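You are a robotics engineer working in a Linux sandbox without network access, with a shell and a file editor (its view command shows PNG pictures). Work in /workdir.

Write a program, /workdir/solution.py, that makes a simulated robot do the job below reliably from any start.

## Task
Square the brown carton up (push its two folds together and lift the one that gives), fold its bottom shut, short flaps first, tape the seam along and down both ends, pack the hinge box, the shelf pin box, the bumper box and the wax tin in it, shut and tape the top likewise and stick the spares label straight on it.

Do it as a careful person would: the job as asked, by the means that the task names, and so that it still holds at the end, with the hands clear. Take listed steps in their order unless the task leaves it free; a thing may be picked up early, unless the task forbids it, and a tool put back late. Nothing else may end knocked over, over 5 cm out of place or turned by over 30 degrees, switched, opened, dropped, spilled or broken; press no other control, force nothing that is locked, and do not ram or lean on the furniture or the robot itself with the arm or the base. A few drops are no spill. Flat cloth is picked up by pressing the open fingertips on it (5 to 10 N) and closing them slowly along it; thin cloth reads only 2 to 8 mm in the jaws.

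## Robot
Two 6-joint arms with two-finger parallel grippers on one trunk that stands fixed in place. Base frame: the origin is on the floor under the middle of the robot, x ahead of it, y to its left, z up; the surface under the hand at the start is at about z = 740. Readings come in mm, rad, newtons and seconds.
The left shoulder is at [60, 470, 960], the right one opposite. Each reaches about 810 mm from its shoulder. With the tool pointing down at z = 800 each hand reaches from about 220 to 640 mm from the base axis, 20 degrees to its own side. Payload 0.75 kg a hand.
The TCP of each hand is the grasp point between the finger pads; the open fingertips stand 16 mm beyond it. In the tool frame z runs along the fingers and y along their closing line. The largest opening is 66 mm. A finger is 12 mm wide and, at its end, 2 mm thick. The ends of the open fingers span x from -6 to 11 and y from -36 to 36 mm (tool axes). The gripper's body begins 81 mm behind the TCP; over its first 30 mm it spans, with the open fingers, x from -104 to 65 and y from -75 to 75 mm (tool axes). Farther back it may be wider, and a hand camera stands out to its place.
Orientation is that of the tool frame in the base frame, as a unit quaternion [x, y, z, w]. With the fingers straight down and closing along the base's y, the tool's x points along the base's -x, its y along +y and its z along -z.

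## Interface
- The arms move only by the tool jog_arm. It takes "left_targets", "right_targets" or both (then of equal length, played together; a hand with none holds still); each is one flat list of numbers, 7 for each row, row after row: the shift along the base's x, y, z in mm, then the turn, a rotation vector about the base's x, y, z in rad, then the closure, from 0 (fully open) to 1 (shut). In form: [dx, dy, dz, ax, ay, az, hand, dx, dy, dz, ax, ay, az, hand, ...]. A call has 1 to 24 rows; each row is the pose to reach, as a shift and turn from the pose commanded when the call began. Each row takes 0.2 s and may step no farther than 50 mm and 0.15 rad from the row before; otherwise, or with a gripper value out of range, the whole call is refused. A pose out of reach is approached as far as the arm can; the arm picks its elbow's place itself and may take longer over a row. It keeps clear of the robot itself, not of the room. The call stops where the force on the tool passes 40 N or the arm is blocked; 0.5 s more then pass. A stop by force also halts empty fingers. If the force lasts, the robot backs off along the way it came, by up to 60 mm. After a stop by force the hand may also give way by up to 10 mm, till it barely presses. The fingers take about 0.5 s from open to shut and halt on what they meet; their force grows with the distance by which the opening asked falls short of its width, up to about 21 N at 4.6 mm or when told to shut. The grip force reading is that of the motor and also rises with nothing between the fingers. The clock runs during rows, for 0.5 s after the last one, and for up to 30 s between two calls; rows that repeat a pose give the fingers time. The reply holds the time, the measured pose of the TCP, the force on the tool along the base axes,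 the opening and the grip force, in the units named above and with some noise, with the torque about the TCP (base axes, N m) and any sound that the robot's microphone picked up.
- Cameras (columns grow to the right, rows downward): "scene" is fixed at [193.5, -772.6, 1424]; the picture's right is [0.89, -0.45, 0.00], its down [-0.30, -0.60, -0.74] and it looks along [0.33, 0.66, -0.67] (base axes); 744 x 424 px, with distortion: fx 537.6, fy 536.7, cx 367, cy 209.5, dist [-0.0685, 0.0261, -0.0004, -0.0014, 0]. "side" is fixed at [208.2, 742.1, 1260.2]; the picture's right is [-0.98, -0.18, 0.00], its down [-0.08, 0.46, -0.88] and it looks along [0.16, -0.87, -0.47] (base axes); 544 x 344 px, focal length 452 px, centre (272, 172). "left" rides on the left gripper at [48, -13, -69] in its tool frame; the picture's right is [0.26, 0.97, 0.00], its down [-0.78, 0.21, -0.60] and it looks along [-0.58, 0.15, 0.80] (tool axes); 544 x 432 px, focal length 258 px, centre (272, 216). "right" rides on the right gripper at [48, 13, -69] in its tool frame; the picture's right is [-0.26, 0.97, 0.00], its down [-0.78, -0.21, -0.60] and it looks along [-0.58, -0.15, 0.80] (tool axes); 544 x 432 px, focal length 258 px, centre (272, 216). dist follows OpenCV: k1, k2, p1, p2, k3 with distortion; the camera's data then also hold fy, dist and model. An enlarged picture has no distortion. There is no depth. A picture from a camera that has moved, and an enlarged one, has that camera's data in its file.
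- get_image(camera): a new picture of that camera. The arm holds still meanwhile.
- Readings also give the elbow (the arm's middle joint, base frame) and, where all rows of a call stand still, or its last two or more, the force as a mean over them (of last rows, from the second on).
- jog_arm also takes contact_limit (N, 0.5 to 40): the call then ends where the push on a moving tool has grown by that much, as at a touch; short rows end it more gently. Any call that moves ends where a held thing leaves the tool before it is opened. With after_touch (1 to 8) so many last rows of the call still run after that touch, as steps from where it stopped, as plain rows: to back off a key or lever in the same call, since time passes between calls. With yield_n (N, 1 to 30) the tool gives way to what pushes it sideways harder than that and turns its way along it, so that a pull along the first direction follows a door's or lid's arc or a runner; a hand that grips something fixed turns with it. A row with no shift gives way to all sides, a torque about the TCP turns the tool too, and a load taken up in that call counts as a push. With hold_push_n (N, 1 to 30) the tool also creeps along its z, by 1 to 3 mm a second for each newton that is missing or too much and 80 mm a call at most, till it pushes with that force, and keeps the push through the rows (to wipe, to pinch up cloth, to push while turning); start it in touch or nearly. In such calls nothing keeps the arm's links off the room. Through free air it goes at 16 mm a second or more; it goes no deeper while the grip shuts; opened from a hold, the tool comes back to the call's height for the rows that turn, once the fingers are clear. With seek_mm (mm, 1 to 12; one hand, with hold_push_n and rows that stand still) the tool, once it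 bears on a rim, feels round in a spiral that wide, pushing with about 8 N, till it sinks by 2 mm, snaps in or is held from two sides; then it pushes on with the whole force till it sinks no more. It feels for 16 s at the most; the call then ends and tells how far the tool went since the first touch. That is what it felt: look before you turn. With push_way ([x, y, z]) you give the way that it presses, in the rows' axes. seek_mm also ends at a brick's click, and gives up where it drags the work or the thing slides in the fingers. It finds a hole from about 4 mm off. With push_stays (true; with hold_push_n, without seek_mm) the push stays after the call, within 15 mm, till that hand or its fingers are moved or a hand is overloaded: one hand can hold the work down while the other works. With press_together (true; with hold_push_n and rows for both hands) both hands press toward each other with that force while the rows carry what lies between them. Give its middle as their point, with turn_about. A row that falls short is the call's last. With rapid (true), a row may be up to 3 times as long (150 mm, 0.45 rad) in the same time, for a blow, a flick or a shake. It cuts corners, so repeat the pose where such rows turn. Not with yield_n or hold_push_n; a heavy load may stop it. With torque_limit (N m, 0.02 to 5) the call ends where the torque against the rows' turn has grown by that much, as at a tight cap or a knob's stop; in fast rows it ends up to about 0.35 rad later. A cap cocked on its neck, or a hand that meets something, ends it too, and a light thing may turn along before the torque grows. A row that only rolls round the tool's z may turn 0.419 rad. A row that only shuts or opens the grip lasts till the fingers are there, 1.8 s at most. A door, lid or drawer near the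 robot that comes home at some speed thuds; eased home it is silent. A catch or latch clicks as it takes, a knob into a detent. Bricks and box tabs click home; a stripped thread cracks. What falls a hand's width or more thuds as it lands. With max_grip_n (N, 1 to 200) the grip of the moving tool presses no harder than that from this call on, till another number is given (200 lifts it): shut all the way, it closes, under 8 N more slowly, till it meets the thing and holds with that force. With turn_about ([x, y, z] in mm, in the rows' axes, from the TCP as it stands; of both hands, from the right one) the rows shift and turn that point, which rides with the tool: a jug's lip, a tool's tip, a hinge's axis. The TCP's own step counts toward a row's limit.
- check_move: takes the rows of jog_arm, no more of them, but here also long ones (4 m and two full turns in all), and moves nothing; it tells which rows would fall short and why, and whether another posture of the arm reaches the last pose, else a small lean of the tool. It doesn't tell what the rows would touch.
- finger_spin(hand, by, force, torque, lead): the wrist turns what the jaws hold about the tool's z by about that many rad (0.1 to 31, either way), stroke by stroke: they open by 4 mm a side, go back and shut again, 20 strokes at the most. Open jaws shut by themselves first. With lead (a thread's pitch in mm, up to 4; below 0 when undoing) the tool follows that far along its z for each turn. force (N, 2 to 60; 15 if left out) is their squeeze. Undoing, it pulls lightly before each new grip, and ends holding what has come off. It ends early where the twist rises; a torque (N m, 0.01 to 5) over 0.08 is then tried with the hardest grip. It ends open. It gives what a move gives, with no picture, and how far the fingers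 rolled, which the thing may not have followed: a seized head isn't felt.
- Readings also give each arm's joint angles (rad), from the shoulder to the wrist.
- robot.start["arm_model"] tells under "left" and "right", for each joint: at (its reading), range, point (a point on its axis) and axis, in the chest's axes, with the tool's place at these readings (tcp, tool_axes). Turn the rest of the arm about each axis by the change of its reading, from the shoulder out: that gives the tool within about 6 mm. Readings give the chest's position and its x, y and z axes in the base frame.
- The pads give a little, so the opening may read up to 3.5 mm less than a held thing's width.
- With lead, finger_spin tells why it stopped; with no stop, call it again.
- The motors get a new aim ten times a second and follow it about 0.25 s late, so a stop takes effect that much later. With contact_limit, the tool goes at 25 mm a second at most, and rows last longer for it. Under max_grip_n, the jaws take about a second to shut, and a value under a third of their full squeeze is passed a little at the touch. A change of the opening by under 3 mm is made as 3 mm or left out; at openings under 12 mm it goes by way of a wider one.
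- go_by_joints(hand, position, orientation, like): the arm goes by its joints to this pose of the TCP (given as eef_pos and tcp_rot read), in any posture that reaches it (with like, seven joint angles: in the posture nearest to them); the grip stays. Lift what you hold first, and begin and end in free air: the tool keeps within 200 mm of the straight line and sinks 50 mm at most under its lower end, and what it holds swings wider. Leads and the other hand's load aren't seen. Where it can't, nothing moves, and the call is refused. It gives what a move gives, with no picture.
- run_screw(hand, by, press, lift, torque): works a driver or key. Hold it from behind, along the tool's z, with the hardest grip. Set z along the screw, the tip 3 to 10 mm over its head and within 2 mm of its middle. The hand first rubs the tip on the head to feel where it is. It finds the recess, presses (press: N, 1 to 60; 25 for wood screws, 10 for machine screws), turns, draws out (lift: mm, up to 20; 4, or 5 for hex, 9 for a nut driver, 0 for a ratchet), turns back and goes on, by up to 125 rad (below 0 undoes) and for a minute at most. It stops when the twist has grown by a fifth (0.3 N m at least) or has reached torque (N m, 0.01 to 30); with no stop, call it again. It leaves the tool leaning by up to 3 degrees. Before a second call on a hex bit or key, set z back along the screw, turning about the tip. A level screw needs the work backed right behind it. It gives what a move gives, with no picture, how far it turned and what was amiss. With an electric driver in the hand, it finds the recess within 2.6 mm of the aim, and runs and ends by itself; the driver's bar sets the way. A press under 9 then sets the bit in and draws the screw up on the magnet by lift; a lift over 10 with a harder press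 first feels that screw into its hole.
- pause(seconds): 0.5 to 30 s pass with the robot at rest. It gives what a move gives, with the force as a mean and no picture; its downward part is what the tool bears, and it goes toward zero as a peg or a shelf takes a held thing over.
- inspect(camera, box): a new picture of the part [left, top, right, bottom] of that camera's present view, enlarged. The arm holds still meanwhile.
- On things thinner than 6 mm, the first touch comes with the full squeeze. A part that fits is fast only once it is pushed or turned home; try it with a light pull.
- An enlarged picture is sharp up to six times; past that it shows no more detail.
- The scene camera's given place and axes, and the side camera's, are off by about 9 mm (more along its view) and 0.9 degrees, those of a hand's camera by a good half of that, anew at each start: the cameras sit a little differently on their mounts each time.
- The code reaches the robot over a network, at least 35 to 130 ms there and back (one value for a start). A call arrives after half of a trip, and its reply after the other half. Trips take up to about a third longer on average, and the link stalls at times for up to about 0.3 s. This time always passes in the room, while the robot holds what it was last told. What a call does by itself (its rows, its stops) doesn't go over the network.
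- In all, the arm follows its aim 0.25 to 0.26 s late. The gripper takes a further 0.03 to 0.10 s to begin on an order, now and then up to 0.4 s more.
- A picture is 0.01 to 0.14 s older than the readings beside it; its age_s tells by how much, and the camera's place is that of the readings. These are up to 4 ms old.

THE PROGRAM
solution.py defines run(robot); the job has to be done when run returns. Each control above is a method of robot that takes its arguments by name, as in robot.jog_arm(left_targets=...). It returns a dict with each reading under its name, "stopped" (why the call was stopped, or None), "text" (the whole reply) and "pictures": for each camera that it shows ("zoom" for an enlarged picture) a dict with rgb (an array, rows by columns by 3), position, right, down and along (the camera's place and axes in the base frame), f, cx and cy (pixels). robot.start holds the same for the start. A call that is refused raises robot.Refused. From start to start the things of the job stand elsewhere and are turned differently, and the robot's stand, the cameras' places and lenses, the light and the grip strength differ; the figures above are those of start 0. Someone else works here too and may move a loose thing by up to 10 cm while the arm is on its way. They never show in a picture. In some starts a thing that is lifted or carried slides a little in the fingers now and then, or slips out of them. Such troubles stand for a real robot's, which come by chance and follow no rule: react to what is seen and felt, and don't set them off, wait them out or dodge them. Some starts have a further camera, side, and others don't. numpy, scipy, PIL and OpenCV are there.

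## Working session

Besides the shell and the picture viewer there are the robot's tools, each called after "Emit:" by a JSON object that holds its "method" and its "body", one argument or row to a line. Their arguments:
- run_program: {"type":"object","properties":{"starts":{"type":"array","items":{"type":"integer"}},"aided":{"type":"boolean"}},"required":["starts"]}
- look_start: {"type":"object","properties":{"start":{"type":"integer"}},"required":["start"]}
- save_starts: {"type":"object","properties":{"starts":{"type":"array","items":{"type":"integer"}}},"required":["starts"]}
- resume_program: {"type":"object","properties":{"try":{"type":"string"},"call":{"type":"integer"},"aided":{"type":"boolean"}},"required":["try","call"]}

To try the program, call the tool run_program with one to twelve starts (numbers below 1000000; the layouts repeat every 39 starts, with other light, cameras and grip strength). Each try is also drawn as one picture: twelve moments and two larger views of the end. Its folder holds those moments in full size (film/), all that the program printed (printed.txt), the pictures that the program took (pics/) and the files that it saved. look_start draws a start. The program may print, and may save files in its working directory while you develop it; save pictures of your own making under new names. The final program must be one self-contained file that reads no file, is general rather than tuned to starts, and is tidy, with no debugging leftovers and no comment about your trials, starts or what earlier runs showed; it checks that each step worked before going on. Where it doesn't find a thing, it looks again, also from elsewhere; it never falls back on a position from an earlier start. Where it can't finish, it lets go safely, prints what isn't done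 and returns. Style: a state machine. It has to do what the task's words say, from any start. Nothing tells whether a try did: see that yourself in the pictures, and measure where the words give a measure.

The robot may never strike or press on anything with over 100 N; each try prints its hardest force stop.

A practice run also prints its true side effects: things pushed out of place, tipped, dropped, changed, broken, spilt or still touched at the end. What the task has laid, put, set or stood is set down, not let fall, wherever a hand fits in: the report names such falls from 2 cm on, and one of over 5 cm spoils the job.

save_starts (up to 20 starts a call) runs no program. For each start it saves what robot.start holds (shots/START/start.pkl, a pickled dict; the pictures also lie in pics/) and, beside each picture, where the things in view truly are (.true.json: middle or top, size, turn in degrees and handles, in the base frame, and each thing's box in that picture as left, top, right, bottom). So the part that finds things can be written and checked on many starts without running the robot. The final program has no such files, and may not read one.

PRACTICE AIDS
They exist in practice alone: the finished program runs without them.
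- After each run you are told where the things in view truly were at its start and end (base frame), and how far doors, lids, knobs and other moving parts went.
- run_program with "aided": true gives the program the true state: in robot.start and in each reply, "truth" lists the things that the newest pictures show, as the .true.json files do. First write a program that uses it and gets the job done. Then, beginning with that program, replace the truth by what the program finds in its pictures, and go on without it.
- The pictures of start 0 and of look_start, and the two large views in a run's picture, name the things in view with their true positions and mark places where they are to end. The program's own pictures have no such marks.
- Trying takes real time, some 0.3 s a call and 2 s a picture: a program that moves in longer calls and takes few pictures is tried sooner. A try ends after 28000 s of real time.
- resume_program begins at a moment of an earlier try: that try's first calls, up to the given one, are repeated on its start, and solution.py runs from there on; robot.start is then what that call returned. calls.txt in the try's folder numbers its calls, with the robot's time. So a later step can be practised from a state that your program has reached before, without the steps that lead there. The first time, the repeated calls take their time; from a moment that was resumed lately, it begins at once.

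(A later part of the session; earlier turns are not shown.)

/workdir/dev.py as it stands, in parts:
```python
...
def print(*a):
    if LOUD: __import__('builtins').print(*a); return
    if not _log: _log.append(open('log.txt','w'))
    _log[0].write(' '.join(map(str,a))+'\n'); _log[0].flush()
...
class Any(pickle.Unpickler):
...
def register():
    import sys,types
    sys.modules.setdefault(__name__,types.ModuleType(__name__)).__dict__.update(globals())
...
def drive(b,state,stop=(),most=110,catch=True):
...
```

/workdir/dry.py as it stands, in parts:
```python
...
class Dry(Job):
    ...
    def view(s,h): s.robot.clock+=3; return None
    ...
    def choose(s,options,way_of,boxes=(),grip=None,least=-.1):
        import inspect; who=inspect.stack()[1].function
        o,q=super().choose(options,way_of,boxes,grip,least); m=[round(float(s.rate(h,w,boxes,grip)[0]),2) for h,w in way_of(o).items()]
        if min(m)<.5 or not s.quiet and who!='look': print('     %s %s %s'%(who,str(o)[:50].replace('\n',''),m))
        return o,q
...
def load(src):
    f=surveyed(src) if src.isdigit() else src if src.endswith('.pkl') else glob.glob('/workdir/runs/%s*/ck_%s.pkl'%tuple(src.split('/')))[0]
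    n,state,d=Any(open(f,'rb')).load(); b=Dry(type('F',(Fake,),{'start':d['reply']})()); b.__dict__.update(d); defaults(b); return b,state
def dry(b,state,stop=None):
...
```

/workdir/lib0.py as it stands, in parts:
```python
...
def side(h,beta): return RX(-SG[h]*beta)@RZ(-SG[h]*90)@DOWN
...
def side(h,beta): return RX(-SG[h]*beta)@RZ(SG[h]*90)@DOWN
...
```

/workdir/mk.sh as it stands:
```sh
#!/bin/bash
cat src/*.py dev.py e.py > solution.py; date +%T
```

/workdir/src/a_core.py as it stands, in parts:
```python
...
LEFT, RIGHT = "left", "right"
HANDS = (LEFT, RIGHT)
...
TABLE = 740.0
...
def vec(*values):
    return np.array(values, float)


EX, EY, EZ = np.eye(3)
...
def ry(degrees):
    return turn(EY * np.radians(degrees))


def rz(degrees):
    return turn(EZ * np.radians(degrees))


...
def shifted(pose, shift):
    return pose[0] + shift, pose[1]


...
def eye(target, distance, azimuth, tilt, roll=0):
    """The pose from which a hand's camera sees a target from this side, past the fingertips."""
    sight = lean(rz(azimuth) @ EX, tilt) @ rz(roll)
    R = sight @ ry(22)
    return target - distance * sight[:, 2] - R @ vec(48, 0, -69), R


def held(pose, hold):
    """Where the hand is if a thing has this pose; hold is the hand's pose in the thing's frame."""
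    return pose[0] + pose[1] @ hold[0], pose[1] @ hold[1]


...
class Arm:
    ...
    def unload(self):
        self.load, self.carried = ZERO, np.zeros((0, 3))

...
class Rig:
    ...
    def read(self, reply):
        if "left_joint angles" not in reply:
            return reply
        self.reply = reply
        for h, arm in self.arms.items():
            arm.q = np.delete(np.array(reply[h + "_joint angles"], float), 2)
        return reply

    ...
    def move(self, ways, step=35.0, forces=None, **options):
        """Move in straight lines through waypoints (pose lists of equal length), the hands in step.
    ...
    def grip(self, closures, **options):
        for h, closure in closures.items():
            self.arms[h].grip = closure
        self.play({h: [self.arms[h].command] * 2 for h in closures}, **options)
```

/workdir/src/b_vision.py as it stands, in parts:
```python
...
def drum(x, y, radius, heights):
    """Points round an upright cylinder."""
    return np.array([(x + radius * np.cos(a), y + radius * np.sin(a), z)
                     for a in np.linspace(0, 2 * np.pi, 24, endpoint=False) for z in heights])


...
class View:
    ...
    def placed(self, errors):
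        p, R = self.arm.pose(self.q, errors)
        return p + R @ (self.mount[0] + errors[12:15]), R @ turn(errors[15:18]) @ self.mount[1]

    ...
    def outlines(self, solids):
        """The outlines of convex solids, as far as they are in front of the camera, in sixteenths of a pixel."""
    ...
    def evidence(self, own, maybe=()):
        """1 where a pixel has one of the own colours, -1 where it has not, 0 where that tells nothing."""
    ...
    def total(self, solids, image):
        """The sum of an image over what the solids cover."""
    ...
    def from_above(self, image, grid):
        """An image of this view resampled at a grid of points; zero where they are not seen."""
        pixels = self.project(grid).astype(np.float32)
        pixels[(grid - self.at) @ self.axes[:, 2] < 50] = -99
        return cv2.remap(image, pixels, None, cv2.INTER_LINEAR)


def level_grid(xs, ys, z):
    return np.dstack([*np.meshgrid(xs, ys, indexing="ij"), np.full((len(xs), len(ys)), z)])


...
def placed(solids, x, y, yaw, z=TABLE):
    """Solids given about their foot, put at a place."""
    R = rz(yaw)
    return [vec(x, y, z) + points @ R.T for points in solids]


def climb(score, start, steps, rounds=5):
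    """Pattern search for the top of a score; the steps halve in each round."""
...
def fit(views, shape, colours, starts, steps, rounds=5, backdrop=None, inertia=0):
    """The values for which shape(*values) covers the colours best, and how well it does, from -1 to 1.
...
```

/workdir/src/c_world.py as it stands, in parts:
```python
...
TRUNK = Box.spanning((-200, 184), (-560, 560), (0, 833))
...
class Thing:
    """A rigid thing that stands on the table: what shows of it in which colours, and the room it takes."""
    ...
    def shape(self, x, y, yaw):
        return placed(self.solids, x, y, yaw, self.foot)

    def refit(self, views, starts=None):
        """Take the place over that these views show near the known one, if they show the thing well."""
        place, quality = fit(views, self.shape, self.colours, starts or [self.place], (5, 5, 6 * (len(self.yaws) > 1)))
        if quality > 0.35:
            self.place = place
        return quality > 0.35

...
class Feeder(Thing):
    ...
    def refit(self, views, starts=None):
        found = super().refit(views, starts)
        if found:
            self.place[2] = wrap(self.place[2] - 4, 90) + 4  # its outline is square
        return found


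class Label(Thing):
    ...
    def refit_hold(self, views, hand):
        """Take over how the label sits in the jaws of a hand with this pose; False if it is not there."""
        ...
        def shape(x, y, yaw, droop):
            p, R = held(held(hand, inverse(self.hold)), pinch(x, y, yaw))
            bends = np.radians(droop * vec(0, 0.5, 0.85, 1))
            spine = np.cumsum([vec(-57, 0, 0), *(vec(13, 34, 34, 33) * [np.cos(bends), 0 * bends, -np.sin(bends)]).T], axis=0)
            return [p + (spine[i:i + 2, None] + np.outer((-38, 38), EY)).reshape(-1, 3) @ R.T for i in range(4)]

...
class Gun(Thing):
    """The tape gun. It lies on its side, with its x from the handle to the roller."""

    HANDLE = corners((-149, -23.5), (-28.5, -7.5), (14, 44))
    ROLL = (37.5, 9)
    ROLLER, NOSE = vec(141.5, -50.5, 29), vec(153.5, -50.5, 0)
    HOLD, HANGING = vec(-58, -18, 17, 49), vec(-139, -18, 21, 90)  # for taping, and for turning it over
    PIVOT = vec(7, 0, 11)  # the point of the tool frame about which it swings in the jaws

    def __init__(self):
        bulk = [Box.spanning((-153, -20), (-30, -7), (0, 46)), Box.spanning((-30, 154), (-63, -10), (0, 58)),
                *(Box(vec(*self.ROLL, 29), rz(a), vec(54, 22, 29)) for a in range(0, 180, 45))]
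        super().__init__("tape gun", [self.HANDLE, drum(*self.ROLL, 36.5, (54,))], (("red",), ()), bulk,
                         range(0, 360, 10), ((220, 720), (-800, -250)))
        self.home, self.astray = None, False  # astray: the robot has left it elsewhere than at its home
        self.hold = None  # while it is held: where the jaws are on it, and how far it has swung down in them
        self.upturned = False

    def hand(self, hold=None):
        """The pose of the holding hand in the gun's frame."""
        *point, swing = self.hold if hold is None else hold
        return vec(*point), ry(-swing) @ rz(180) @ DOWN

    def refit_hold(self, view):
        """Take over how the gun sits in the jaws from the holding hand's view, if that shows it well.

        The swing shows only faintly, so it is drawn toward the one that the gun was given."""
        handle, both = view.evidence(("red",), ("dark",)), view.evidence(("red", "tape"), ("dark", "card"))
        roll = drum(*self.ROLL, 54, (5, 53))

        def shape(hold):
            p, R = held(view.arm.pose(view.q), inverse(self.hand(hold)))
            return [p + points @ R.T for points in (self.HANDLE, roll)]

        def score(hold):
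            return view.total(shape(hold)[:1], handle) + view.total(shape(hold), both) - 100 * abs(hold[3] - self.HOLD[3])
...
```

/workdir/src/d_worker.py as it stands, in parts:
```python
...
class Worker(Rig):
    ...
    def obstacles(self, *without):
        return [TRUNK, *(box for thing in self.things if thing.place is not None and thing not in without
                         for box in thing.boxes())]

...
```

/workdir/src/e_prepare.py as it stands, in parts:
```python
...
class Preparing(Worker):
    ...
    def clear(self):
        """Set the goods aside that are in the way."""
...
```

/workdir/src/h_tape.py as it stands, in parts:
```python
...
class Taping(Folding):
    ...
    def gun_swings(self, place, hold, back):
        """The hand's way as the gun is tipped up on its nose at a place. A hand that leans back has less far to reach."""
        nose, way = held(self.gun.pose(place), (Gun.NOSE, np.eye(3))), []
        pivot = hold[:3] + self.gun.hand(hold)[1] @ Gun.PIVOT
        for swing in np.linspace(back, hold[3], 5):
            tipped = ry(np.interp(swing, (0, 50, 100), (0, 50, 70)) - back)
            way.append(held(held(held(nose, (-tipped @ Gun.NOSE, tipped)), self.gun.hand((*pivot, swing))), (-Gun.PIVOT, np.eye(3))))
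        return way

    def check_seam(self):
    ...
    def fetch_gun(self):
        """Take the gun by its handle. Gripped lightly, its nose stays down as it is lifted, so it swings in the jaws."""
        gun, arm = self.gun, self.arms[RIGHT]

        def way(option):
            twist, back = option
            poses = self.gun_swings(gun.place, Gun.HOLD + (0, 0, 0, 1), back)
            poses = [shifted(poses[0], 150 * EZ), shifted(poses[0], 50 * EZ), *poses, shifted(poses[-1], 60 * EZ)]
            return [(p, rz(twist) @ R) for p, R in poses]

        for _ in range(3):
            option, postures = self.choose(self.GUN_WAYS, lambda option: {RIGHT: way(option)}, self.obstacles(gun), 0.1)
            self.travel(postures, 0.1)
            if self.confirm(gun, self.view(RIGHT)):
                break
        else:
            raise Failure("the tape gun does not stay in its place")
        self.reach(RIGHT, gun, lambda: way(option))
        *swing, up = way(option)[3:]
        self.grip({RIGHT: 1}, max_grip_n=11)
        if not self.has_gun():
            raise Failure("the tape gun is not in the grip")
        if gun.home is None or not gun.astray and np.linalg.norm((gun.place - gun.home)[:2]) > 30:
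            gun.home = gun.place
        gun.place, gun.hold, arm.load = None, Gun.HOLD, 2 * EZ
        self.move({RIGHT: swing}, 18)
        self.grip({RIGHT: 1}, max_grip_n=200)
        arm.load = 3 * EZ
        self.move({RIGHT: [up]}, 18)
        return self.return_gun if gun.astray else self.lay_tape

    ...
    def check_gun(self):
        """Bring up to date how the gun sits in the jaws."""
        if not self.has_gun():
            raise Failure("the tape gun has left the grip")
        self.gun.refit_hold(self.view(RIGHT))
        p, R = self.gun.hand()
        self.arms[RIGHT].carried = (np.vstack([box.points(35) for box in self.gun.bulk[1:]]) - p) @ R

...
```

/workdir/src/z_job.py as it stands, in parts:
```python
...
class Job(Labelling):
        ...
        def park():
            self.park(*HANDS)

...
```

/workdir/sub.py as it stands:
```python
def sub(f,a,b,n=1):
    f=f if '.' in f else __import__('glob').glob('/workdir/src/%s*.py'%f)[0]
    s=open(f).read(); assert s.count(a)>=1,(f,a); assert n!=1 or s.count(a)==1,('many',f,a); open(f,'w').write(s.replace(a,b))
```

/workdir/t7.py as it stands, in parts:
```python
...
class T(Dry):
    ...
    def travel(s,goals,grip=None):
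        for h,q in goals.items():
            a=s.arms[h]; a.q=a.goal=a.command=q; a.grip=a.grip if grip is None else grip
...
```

```bash
cd /workdir; cat runs/121_start62/log.txt | cut -c1-230
```

```text
hang (0, 0) 0.9541433862106827
  #69 high hand [ 301. -569.  931.] lean 0 gun [ 424. -529.  769.] y10 t0 centre in tool [128. -19. 162.] handle in tool [ 34.  -2. 162.] [ 4.8 -2.  -0.9] 59.0 True
  #75 grip hand [ 301. -569.  778.] lean 0 gun [ 424. -529.  769.] y10 t0 centre in tool [128. -17.   8.] handle in tool [34.  1.  8.] [1.4 0.9 1.4] 21.9 True
  #77 swing hand [ 334. -561.  885.] lean 0 gun [ 449. -524.  823.] y11 t23 centre in tool [120. -15.  61.] handle in tool [33.  2. 25.] [ 0.  -0.9 -6. ] 22.0 True
  #79 swing hand [ 401. -552.  969.] lean 1 gun [ 489. -520.  863.] y10 t45 centre in tool [ 92. -16. 105.] handle in tool [26.  1. 40.] [-4.9  0.8 -3.5] 21.9 True
  #81 swing hand [ 450. -542. 1002.] lean 10 gun [ 519. -515.  878.] y10 t57 centre in tool [ 49. -15. 135.] handle in tool [14.  2. 48.] [-5.4  1.5 -2. ] 21.9 True
  #83 swing hand [ 489. -533. 1017.] lean 24 gun [ 543. -510.  885.] y9 t65 centre in tool [ -1. -13. 144.] handle in tool [-3.  3. 50.] [ 6.1 -0.4 -1.1] 22.0 True
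  #86 up hand [ 487. -534. 1070.] lean 23 gun [ 522. -512.  931.] y11 t74 centre in tool [-20. -15. 143.] handle in tool [-8.  2. 51.] [ 1.1  0.  -7.6] 21.7 True
lay (0, 0)
  #89 over hand [ 500. -532. 1092.] lean 22 gun [ 541. -543.  951.] y11 t113 centre in tool [ 18. -19. 145.] handle in tool [19. -2. 50.] [-5.4  1.4 -7.2] 21.7 True
  #91 down hand [ 504. -531. 1031.] lean 26 gun [ 542. -541.  888.] y14 t111 centre in tool [ 30. -17. 144.] handle in tool [23. -1. 50.] [ 1.  -1.   9.1] 21.7 True
  #93 down hand [ 467. -539. 1016.] lean 13 gun [ 520. -545.  882.] y14 t120 centre in tool [-21. -14. 142.] handle in tool [ 6. -0. 53.] [-7.5 -1.   4.5] 21.8 True
  #95 down hand [ 419. -546.  976.] lean 1 gun [ 500. -550.  863.] y11 t135 centre in tool [-76. -18. 115.] handle in tool [-12.  -1.  48.] [ 5.  -0.6 -1.5] 21.7 True
  #97 down hand [ 350. -559.  890.] lean 1 gun [ 462. -557.  820.] y11 t158 centre in tool [-109.  -17.   73.] handle in tool [-23.  -1.  35.] [ 5.1 -1.2 -0.8] 21.7 True
  #99 down hand [ 318. -565.  784.] lean 1 gun [ 442. -560.  768.] y11 t178 centre in tool [-122.  -18.   18.] handle in tool [-29.  -0.  19.] [ 1.3 -0.3  3.2] 21.7 True
  #103 laid hand [ 319. -565.  934.] lean 1 gun [ 441. -559.  767.] y11 t176 centre in tool [-119.  -16.  168.] handle in tool [-25.   1. 173.] [ 0.4 -0.8 -3.3] 52.7 True
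hang (0, 0) 0.9746712602022314
  #118 high hand [ 317. -566.  929.] lean 0 gun [ 441. -559.  767.] y11 t176 centre in tool [-122.  -16.  163.] handle in tool [-29.   1. 168.] [ 3.1 -0.5 -0.2] 59.7 True
  #126 grip hand [ 314. -566.  780.] lean 0 gun [ 441. -559.  767.] y11 t176 centre in tool [-126.  -16.   12.] handle in tool [-32.   0.  19.] [1.4 0.5 1.5] 22.1 True
  #128 swing hand [ 348. -561.  884.] lean 0 gun [ 464. -558.  815.] y10 t160 centre in tool [-115.  -18.   69.] handle in tool [-27.  -1.  37.] [ 1.6 -1.3 -4.7] 22.0 True
  #130 swing hand [ 417. -547.  968.] lean 0 gun [ 505. -549.  857.] y11 t139 centre in tool [-86. -18. 111.] handle in tool [-15.  -1.  50.] [-5.5  0.9 -3. ] 21.9 True
  #132 swing hand [ 462. -539. 1004.] lean 10 gun [ 531. -544.  874.] y11 t127 centre in tool [-42. -17. 140.] handle in tool [ 1. -1. 57.] [-6.5  0.9 -2.2] 22.0 True
  #134 swing hand [ 500. -532. 1021.] lean 24 gun [ 555. -540.  882.] y12 t120 centre in tool [  8. -18. 148.] handle in tool [18. -1. 54.] [ 6.5 -0.7 -0.3] 22.0 True
  #137 up hand [ 501. -533. 1076.] lean 23 gun [ 531. -547.  927.] y11 t109 centre in tool [ 35. -19. 148.] handle in tool [27. -2. 54.] [ 1.6 -0.2 -7.8] 21.7 True
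lay (0, 0)
  #140 over hand [ 486. -533. 1083.] lean 22 gun [ 530. -508.  942.] y13 t72 centre in tool [ -9. -15. 149.] handle in tool [-2.  2. 55.] [ 5.  -0.6 -4.3] 21.7 True
  #142 down hand [ 491. -536. 1028.] lean 26 gun [ 541. -515.  888.] y6 t70 centre in tool [-14. -15. 149.] handle in tool [-4.  3. 56.] [0.6 0.3 4.5] 21.7 True
  #144 down hand [ 453. -544. 1013.] lean 13 gun [ 519. -520.  881.] y7 t61 centre in tool [ 39. -14. 144.] handle in tool [12.  2. 54.] [-5.1 -0.3 -0.3] 21.7 True
  #146 down hand [ 405. -552.  980.] lean 2 gun [ 494. -523.  867.] y9 t48 centre in tool [ 88. -14. 116.] handle in tool [28.  2. 44.] [ 4.9 -1.4  0. ] 21.7 True
  #148 down hand [ 338. -563.  896.] lean 2 gun [ 456. -528.  828.] y9 t25 centre in tool [120. -15.  72.] handle in tool [37.  2. 29.] [ 5.1 -0.9 -0.4] 21.7 True
  #150 down hand [ 305. -570.  788.] lean 2 gun [ 434. -531.  774.] y10 t3 centre in tool [133. -16.  18.] handle in tool [40.  1. 10.] [2.3 0.4 2.3] 21.7 True
  #154 laid hand [ 305. -569.  938.] lean 2 gun [ 434. -535.  769.] y12 t0 centre in tool [130. -11. 172.] handle in tool [ 36.   8. 170.] [ 0.  -0.2 -2.7] 52.7 True
```

View /workdir/runs/121_start62/film.png

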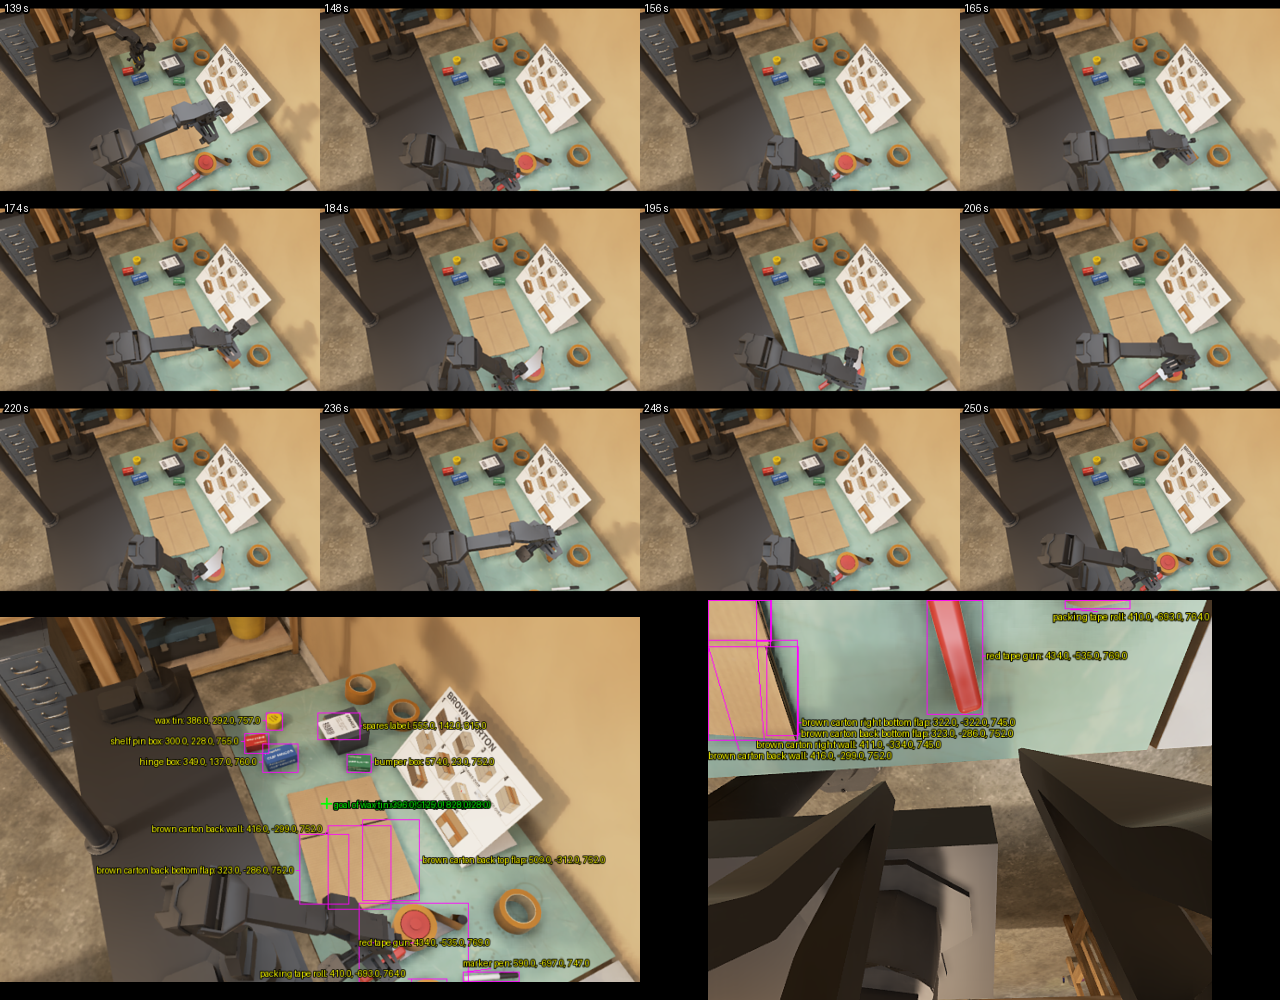

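```bash
cd /workdir; cat > t13.py <<'E'
import sys; A=sys.argv[1:]; sys.argv=['x']; exec(open('/workdir/dry.py').read())
register()
V,t,home=Any(open('runs/121_start62/flip.pkl','rb')).load()
c=vec(*t['centre'])+vec(8,3,0); R=rz(t['yaw']); p=vec(*(c+R@vec(0,36,0))[:2],TABLE); print(p,t['yaw'])
ims=[]
for v in V:
    g=level_grid(np.arange(-170,170,.5),np.arange(-110,50,.5),48)@R.T+p
    e=v.evidence(('red',),())
    a=v.from_above(v.rgb,g); m=v.from_above(e,g); a2=np.dstack([(m*127+128).astype(np.uint8)]*3)
    a[::40]//=2; a[:,20::40]//=2
    ims.append(np.vstack([a[::1],a2[::3]]))
cv2.imwrite('v/a.png',np.hstack(ims)[...,::-1])
E
python3 t13.py
```

```text
[ 442.1 -520.7  740. ] 11.0
```

View /workdir/v/a.png

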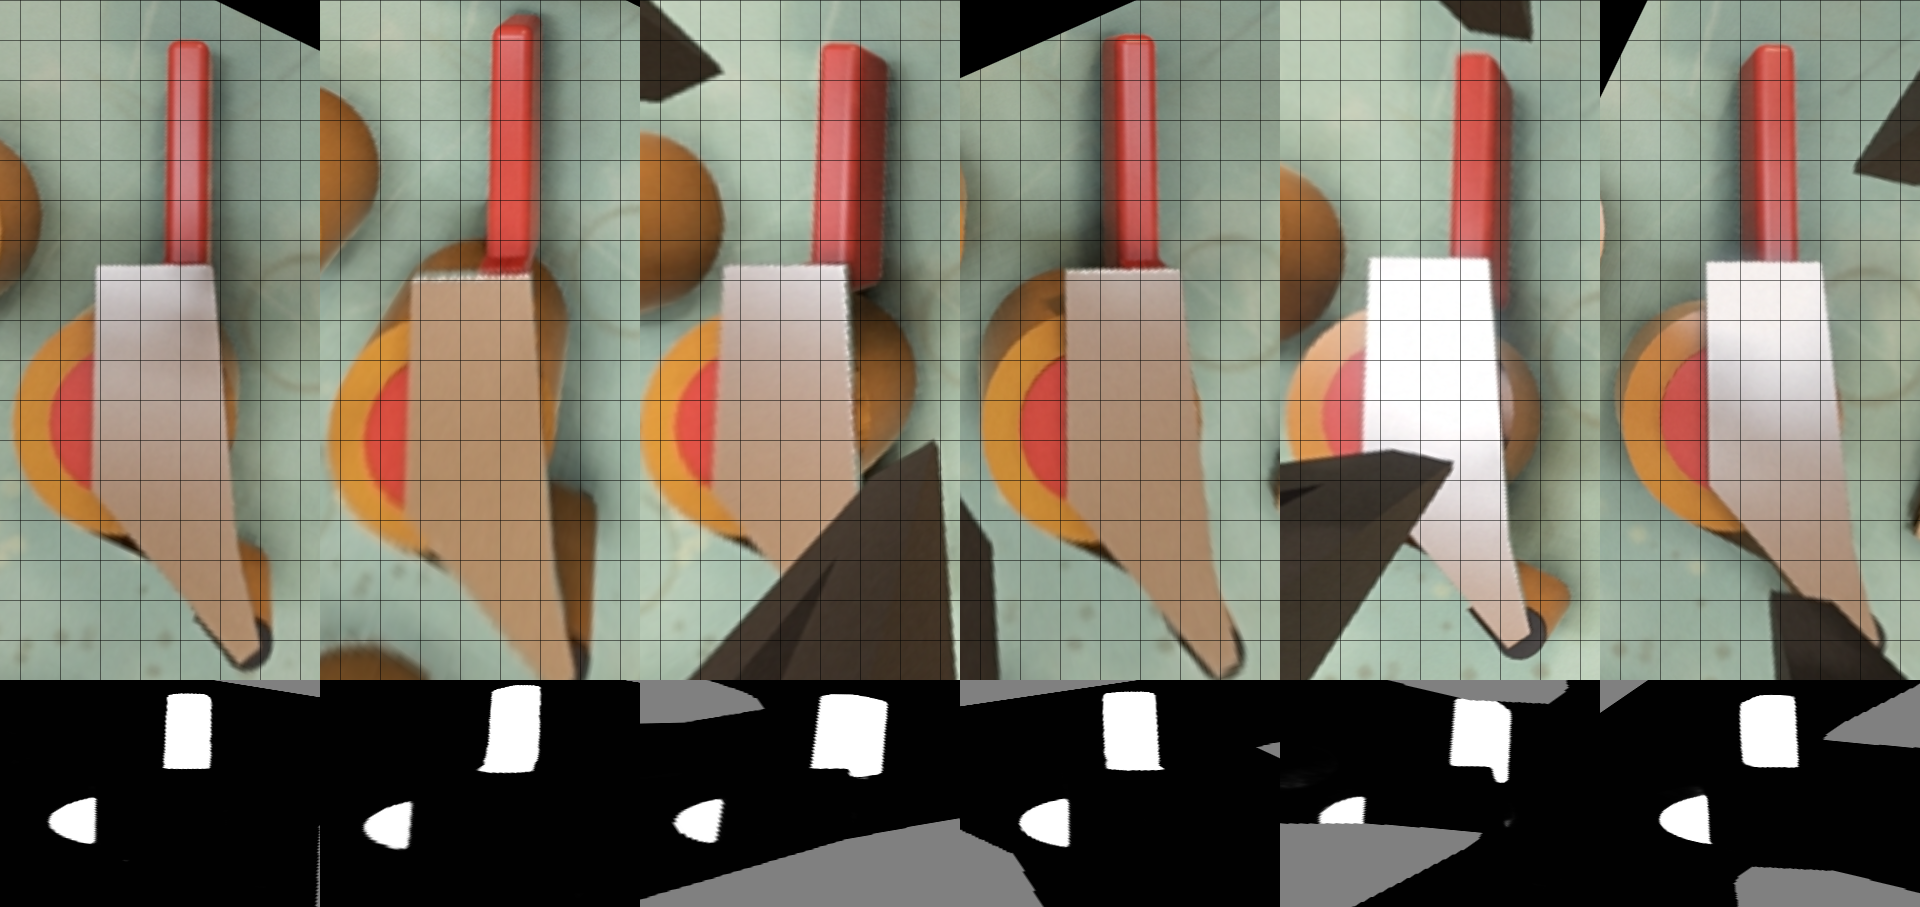

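```bash
cd /workdir; cat > p.py <<'E'
exec(open('/workdir/sub.py').read())
sub('c_','''    ROLL = (37.5, 9)
''','''    ROLL = (37.5, 9)
    RED = {False: [HANDLE, drum(*ROLL, 36.5, (54,))],  # upturned, its plate hides most of the hub
           True: [np.minimum(HANDLE, (-36, 0, 42)), np.minimum(drum(41, -50, 37, (50,)), (99, -66, 99))]}
''')
sub('c_','''[self.HANDLE, drum(*self.ROLL, 36.5, (54,))], (("red",), ()), bulk,
                         range(0, 360, 10), ((220, 720), (-800, -250)))''','''self.RED[False], (("red",), ()), bulk, range(0, 360, 10), ((220, 720), (-800, -250)))''')
sub('c_','''        self.upturned = False

''','''        self.upturned = False

    def overturn(self, upturned):
        self.upturned, self.solids = upturned, self.RED[upturned]

    def search(self, views, table, near=None):
        """After a fall it may lie either way up: the one that accounts for more red counts."""
        start, best = self.place, (0, self.place, self.upturned)
        for upturned in (False, True)[:1 + self.astray]:
            self.place = start
            self.overturn(upturned)
            if super().search(views, table, near):
                red = sum(view.total(self.shape(*self.place), view.evidence(*self.colours)) for view in views)
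                best = max(best, (red, self.place, upturned), key=lambda item: item[0])
        red, self.place, upturned = best
        self.overturn(upturned)
        return red > 0

''')
sub('h_','''        for swing in np.linspace(back, hold[3], 5):
            tipped = ry(np.interp(swing, (0, 50, 100), (0, 50, 70)) - back)
            way.append(held(held(held(nose, (-tipped @ Gun.NOSE, tipped)), self.gun.hand((*pivot, swing))), (-Gun.PIVOT, np.eye(3))))
        return way
''','''        about = rz(180 * self.gun.upturned)
        for swing, rise in np.linspace((back, 0), (hold[3], min(hold[3] - back, 73)), 5):
            tipped = held(nose, (-ry(rise) @ Gun.NOSE, ry(rise)))
            way.append(held(held(tipped, self.gun.hand((*pivot, swing))), (-about @ Gun.PIVOT, about)))
        return way
''')
sub('h_','''        """Take the gun by its handle. Gripped lightly, its nose stays down as it is lifted, so it swings in the jaws."""
        gun, arm = self.gun, self.arms[RIGHT]

        def way(option):
            twist, back = option
            poses = self.gun_swings(gun.place, Gun.HOLD + (0, 0, 0, 1), back)
''','''        """Take the gun by its handle. Gripped lightly, its nose stays down as it is lifted, so it swings in the jaws.

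        An upturned gun is drawn up by the handle's end till it hangs, and can then be laid down on its other side."""
        gun, arm = self.gun, self.arms[RIGHT]
        hold = Gun.HANGING if gun.upturned else Gun.HOLD

        def way(option):
            twist, back = option
            poses = self.gun_swings(gun.place, hold + (0, 0, 0, 1), back)
''')
sub('h_','''        gun.place, gun.hold, arm.load = None, Gun.HOLD, 2 * EZ
''','''        gun.place, gun.hold, arm.load = None, hold, 2 * EZ
        gun.overturn(False)
''')
sub('h_','''        self.gun.refit_hold(self.view(RIGHT))
''','''        if self.gun.hold[3] < Gun.HANGING[3]:
            self.gun.refit_hold(self.view(RIGHT))
''')
E
python3 p.py; cat > t13.py <<'E'
import sys; A=sys.argv[1:]; sys.argv=['x']; exec(open('/workdir/dry.py').read())
b,_=load('119_start62/66')
V,t,home=Any(open('runs/121_start62/flip.pkl','rb')).load()
g=b.gun; g.astray=True
for v in V:
    g.place=home+vec(60,-50,100); t0=time.time(); r=g.search([v],b.table,near=280); print(r,g.upturned,g.place,'%.1f'%(time.time()-t0),[round(fit([v],lambda *x:placed(Gun.RED[u],*x),g.colours,[g.place],(5,5,6))[1],2) for u in (False,True)])
E
python3 t13.py; python3 dry.py 0,9 -q
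```

```text
True True [ 439.4 -520.    12.2] 0.6 [np.float64(-0.08), np.float64(0.85)]
True True [ 441.1 -520.7   11.5] 0.6 [np.float64(0.26), np.float64(0.83)]
True True [ 443.1 -522.6    9.2] 0.6 [np.float64(0.06), np.float64(0.85)]
True False [ 276.  -591.3  190.8] 0.6 [np.float64(0.81), np.float64(0.92)]
True True [ 439.8 -521.9   10. ] 0.6 [np.float64(-0.4), np.float64(0.72)]
True True [ 436.7 -517.8   14. ] 0.6 [np.float64(-0.05), np.float64(0.83)]
===== 0
     flat [ 463. -180.    0.] move [0. 0. 0.] station [ 383. -150.]
     square 0.23 (-25, 30, 1, (35, 25))
     square 0.21 (-10, 30, 1, (35, 25))
     pack shelf pin box 0.95 [0.5, 0.31, 0.5, 0.31, 0.48] pitch 17
The carton is packed, taped and labelled; the label is 0 degrees off the seam.
===== 9
     flat [ 371. -140.   -2.] move [0. 0. 0.] station [ 350. -150.]
     square 0.96 (-10, 0, 1, (0, 25))
     square 0.96 (-10, 0, 1, (0, 25))
     pack shelf pin box 0.91 [0.5, 0.31, 0.5, 0.31, 0.48] pitch 0
The carton is packed, taped and labelled; the label is 0 degrees off the seam.
```

```bash
cd /workdir; cat > p.py <<'E'
exec(open('/workdir/sub.py').read())
sub('c_','''            if super().search(views, table, near):
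                red =''','''            if super().search(views, table, near):
                self.refit(views, [self.place, self.place + rz(self.place[2]) @ vec(-180, -36, 180)])  # or the other way round
                red =''')
E
python3 p.py; python3 t13.py; cat > e.py <<'E'
OVER=(14*EX,rz(180))
def misplace(b,place,upturned):
    gun,arm=b.gun,b.arms[RIGHT]
    def way(o):
        P=b.gun_swings(gun.place,Gun.HANGING,o[1])
        return [(p,rz(o[0])@R) for p,R in [shifted(P[0],150*EZ),shifted(P[0],50*EZ),*P,shifted(P[-1],60*EZ)]]
    o,q=b.choose(b.GUN_WAYS,lambda o:{RIGHT:way(o)},b.obstacles(gun),.1); W=way(o)
    b.travel(q,.1); b.place({RIGHT:W[1]},1.5); b.place({RIGHT:W[2]},step=15); b.grip({RIGHT:1},max_grip_n=11)
    arm.load=2*EZ; gun.place=None; b.move({RIGHT:W[3:-1]},18); b.grip({RIGHT:1},max_grip_n=200); arm.load=3*EZ; b.move({RIGHT:W[-1:]},18)
    gun.overturn(upturned)
    def way(o):
        P=b.gun_swings(place+vec(0,0,o[0]),Gun.HANGING,o[1])[::-1]
        return {RIGHT:[shifted(P[0],70*EZ),*P]}
    o,q=b.choose(b.GUN_WAYS,way,[TRUNK]); b.travel(q); b.move({RIGHT:way(o)[RIGHT][1:]},15,free=False)
    arm.unload(); b.move({RIGHT:[arm.aim]},free=False); b.grip({RIGHT:.2}); b.move({RIGHT:[shifted(arm.aim,150*EZ)]})
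    gun.overturn(False); gun.place=vec(400,-480,80); gun.astray=True; b.lost=gun
def run(robot):
    b,s=start(robot,('119_start62',66)); b.park(*HANDS); b.watch='red tape gun'; gun=b.gun; gun.home=gun.place
    b.needed=lambda: b.fetch_gun if gun.astray else b.lay_tape
    for place,up in ((vec(440,-520,170),True),(vec(450,-500,-20),True),(vec(400,-520,90),True),(vec(450,-560,200),False),(vec(520,-520,-100),True)):
        b.now='x'
        try: misplace(b,place,up)
        except Failure as f: print('F',f); break
        drive(b,b.recover,stop=('lay_tape',),most=12); print('GUN',b.robot.truth['red tape gun']['centre'],b.robot.truth['red tape gun']['yaw'],b.robot.truth['red tape gun']['tilt']); b.failures.clear()
E
./mk.sh
```

```text
True True [ 439.4 -520.    12.2] 0.7 [np.float64(-0.08), np.float64(0.85)]
True True [ 441.8 -520.4   11.5] 0.6 [np.float64(0.24), np.float64(0.83)]
True True [ 443.1 -522.6    9.2] 0.6 [np.float64(0.06), np.float64(0.85)]
True False [ 276.  -591.3  190.8] 0.6 [np.float64(0.81), np.float64(0.92)]
True True [ 441.  -521.9   10. ] 0.6 [np.float64(-0.4), np.float64(0.72)]
True True [ 436.7 -517.8   14. ] 0.6 [np.float64(-0.05), np.float64(0.83)]
19:56:32
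```

Emit:
{"method": "resume_program", "body": {
  "try": "119_start62",
  "call": 66,
  "aided": true
}}

```text
start 62: the program ran to its end; ended at 350 s after 98 calls; force stops 1, the hardest at 51 N; side effects: spares gun is still touched; spares roll1 is still touched; picture: runs/122_start62/film.png
truly, at the start (base frame, mm): hinge box middle [348.0, 102.0, 760.0], turned -5.0 degrees; brown carton inside top [396.0, -125.0, 828.0], turned -98.0 degrees; shelf pin box middle [300.0, 228.0, 755.0], turned 172.0 degrees; bumper box middle [574.0, 23.0, 752.0], turned -28.0 degrees; wax tin middle [386.0, 292.0, 757.0], turned 111.0 degrees; spares label middle [555.0, 142.0, 815.0], turned -90.0 degrees; brown carton left bottom flap middle [356.0, -84.0, 749.0], turned to 0.0 degrees (shut 90.0, open 0.0); brown carton front bottom flap middle [347.0, -118.0, 742.0], turned to 0.0 degrees (shut 90.0, open 0.0); brown carton left wall middle [445.0, -96.0, 749.0], turned to 2.0 degrees (shut 90.0, open 0.0); brown carton back bottom flap middle [323.0, -286.0, 752.0], turned to 0.0 degrees (shut 90.0, open 0.0); brown carton back wall middle [416.0, -299.0, 752.0], turned to 178.0 degrees (shut 90.0, open 0.0); brown carton right bottom flap middle [322.0, -322.0, 745.0], turned to -0.0 degrees (shut 90.0, open 0.0); brown carton left top flap middle [534.0, -109.0, 749.0], turned to 0.0 degrees (shut 90.0, open 0.0); brown carton front top flap middle [533.0, -144.0, 742.0], turned to 0.0 degrees (shut 90.0, open 0.0); brown carton right wall middle [411.0, -334.0, 745.0], turned to 2.0 degrees (shut 90.0, open 0.0); brown carton back top flap middle [509.0, -312.0, 752.0], turned to 0.0 degrees (shut 90.0, open 0.0)
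truly, at the end (base frame, mm): brown carton middle [440.0, -131.0, 746.0], turned -98.0 degrees; hinge box middle [349.0, 137.0, 760.0], turned 0.0 degrees; brown carton inside top [395.0, -128.0, 833.0], turned -98.0 degrees; shelf pin box middle [300.0, 228.0, 755.0], turned 172.0 degrees; bumper box middle [574.0, 23.0, 752.0], turned -28.0 degrees; wax tin middle [386.0, 292.0, 757.0], turned 111.0 degrees; spares label middle [555.0, 142.0, 815.0], turned -90.0 degrees; packing tape roll middle [418.0, -701.0, 764.0], turned 89.0 degrees; red tape gun middle [434.0, -517.0, 793.0], turned 91.0 degrees; marker pen middle [590.0, -697.0, 747.0], turned -20.0 degrees; brown carton right wall middle [411.0, -334.0, 742.0], turned to 2.0 degrees (shut 90.0, open 0.0); packing tape roll middle [740.0, -588.0, 764.0], turned 90.0 degrees; brown carton right bottom flap middle [322.0, -322.0, 742.0], turned to 0.0 degrees (shut 90.0, open 0.0); brown carton back top flap middle [509.0, -313.0, 750.0], turned to 0.0 degrees (shut 90.0, open 0.0); brown carton back wall middle [416.0, -300.0, 750.0], turned to 178.0 degrees (shut 90.0, open 0.0); brown carton back bottom flap middle [323.0, -287.0, 750.0], turned to 0.0 degrees (shut 90.0, open 0.0)
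truly, parts that move: brown carton left bottom flap turns from 90 (shut) to 0 (open) degrees: 0 at the start, 0 to 0 on the way, 0 at the end; brown carton front bottom flap turns from 90 (shut) to 0 (open) degrees: 0 at the start, 0 to 0 on the way, -0 at the end; brown carton left wall turns from 90 (shut) to 0 (open) degrees: 2 at the start, 2 to 2 on the way, 2 at the end; brown carton back bottom flap turns from 90 (shut) to 0 (open) degrees: 0 at the start, 0 to 0 on the way, 0 at the end; brown carton back wall turns from 90 (shut) to 0 (open) degrees: 178 at the start, 178 to 178 on the way, 178 at the end; brown carton right bottom flap turns from 90 (shut) to 0 (open) degrees: -0 at the start, -0 to -0 on the way, 0 at the end; brown carton left top flap turns from 90 (shut) to 0 (open) degrees: 0 at the start, 0 to 0 on the way, 0 at the end; brown carton front top flap turns from 90 (shut) to 0 (open) degrees: 0 at the start, 0 to 0 on the way, 0 at the end
```

```bash
cd /workdir; cat runs/122_start62/log.txt | cut -c1-230; cat > t14.py <<'E'
import sys; A=sys.argv[1:]; sys.argv=['x']; exec(open('/workdir/dry.py').read())
b,_=load('119_start62/66')
V,t,home=Any(open('runs/121_start62/flip.pkl','rb')).load()
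g=b.gun; v=V[3]; e=v.evidence(*g.colours); im=v.rgb.copy()
for u,p in ((False,(276,-591.3,190.8)),(True,(441,-521,11))):
    g.overturn(u); p,q=fit([v],g.shape,g.colours,[p],(5,5,6)); print(u,p,q,v.total(g.shape(*p),e))
    for o in v.outlines(g.shape(*p)): cv2.polylines(im,[o],True,(0,255*u,255),1,shift=4)
g.place=home+vec(60,-50,100); print(Thing.search(g,[v],b.table,280),g.place)
cv2.imwrite('v/a.png',im[...,::-1])
E
python3 t14.py
```

```text
== #83 t=184 cpu 1 recover
== #86 t=192 cpu 1 seek
== #88 t=194 cpu 1 assess
== #88 t=194 cpu 1 fetch_gun
  #90 confirm True tape [432, -522, 164] err [ -2.1 -34.5] 1
  #92 confirm True tape [434, -521, 163] err [ -0.5 -33.2] 0
== #100 t=218 cpu 2 return_gun
  #108 confirm True tape [436, -527, 10] err [16.8  5.4] 0
== #108 t=239 cpu 2 assess
== #108 t=239 cpu 2 lay_tape
GUN [419.0, -532.0, 769.0] 10.0 0
== #125 t=274 cpu 2 recover
== #128 t=278 cpu 2 seek
== #130 t=280 cpu 3 assess
== #130 t=280 cpu 3 fetch_gun
  #132 confirm True tape [456, -491, 340] err [24.1 36.9] 0
  #136 confirm True tape [453, -491, 340] err [20.6 36.6] 1
== #144 t=302 cpu 3 return_gun
  #151 confirm True tape [430, -533, 10] err [15.6  2.6] -1
== #151 t=317 cpu 4 assess
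== #151 t=317 cpu 4 lay_tape
GUN [414.0, -536.0, 769.0] 11.0 0
  #164 STOP stopped in row 6 (right hand): the force on the tool passed its limit at 51 N (the readings are from after the stop); the commande
F stopped in row 6 (right hand): the force on the tool passed its limit at 51 N (the readings are from after the stop); the commanded pose is now the measured one
False [ 276.  -591.3  190.8] 0.8101125517271152 3609.656022310257
True [ 441.3 -522.2   11.4] 0.8106306725759334 3749.5372390747066
True [ 263.6 -592.2  190. ]
```

View /workdir/v/a.png

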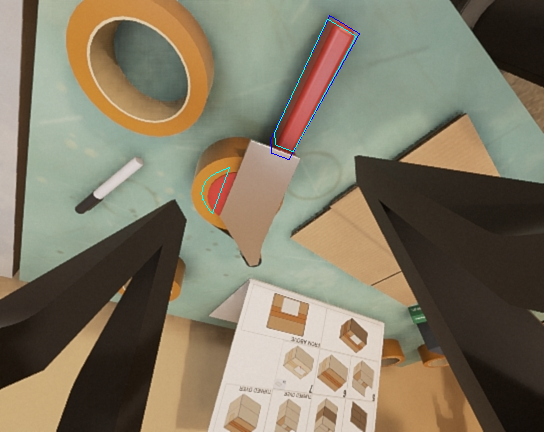

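```bash
cd /workdir; sed -i 's/drum(41, -50, 37, (50,)), (99, -66, 99)/drum(41, -50, 37, (57,)), (99, -65, 99)/' src/c_world.py; python3 t14.py; python3 t13.py
```

```text
False [ 276.  -591.3  190.8] 0.8101125517271152 3609.656022310257
True [ 439.4 -518.8   13.2] 0.8906072414005513 4152.889051914215
True [ 263.7 -592.2  190. ]
True True [ 439.4 -518.8   12.6] 0.6 [np.float64(-0.1), np.float64(0.81)]
True True [ 440.4 -519.8   11.5] 0.5 [np.float64(0.24), np.float64(0.8)]
True True [ 440.6 -519.2   11.5] 0.5 [np.float64(0.05), np.float64(0.82)]
True False [ 276.  -591.3  190.8] 0.6 [np.float64(0.81), np.float64(0.92)]
True True [ 437.9 -519.5   11.5] 0.5 [np.float64(-0.4), np.float64(0.71)]
True True [ 435.4 -518.8   14. ] 0.5 [np.float64(-0.05), np.float64(0.82)]
```

```bash
cd /workdir; cat >> t14.py <<'E'
s=g.place + rz(g.place[2]) @ vec(-180, -36, 180); print(s, v.total(g.shape(*g.place),e), v.total(g.shape(*s),e))
sc=lambda x:v.total(g.shape(*x),e)
print(climb(sc,s,(5,5,6),2),climb(sc,s,(5,5,6),5))
E
python3 t14.py
```

```text
False [ 276.  -591.3  190.8] 0.8101125517271152 3609.656022310257
True [ 439.4 -518.8   13.2] 0.8906072414005513 4152.889051914215
True [ 263.7 -592.2  190. ]
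[ 434.7 -525.5  370. ] 3605.4679501056667 3118.6417601108546
(array([ 444.7, -523. ,  370. ]), 3456.643304944038) (array([ 439.7, -521.4,  371.9]), 3980.412677049637)
```

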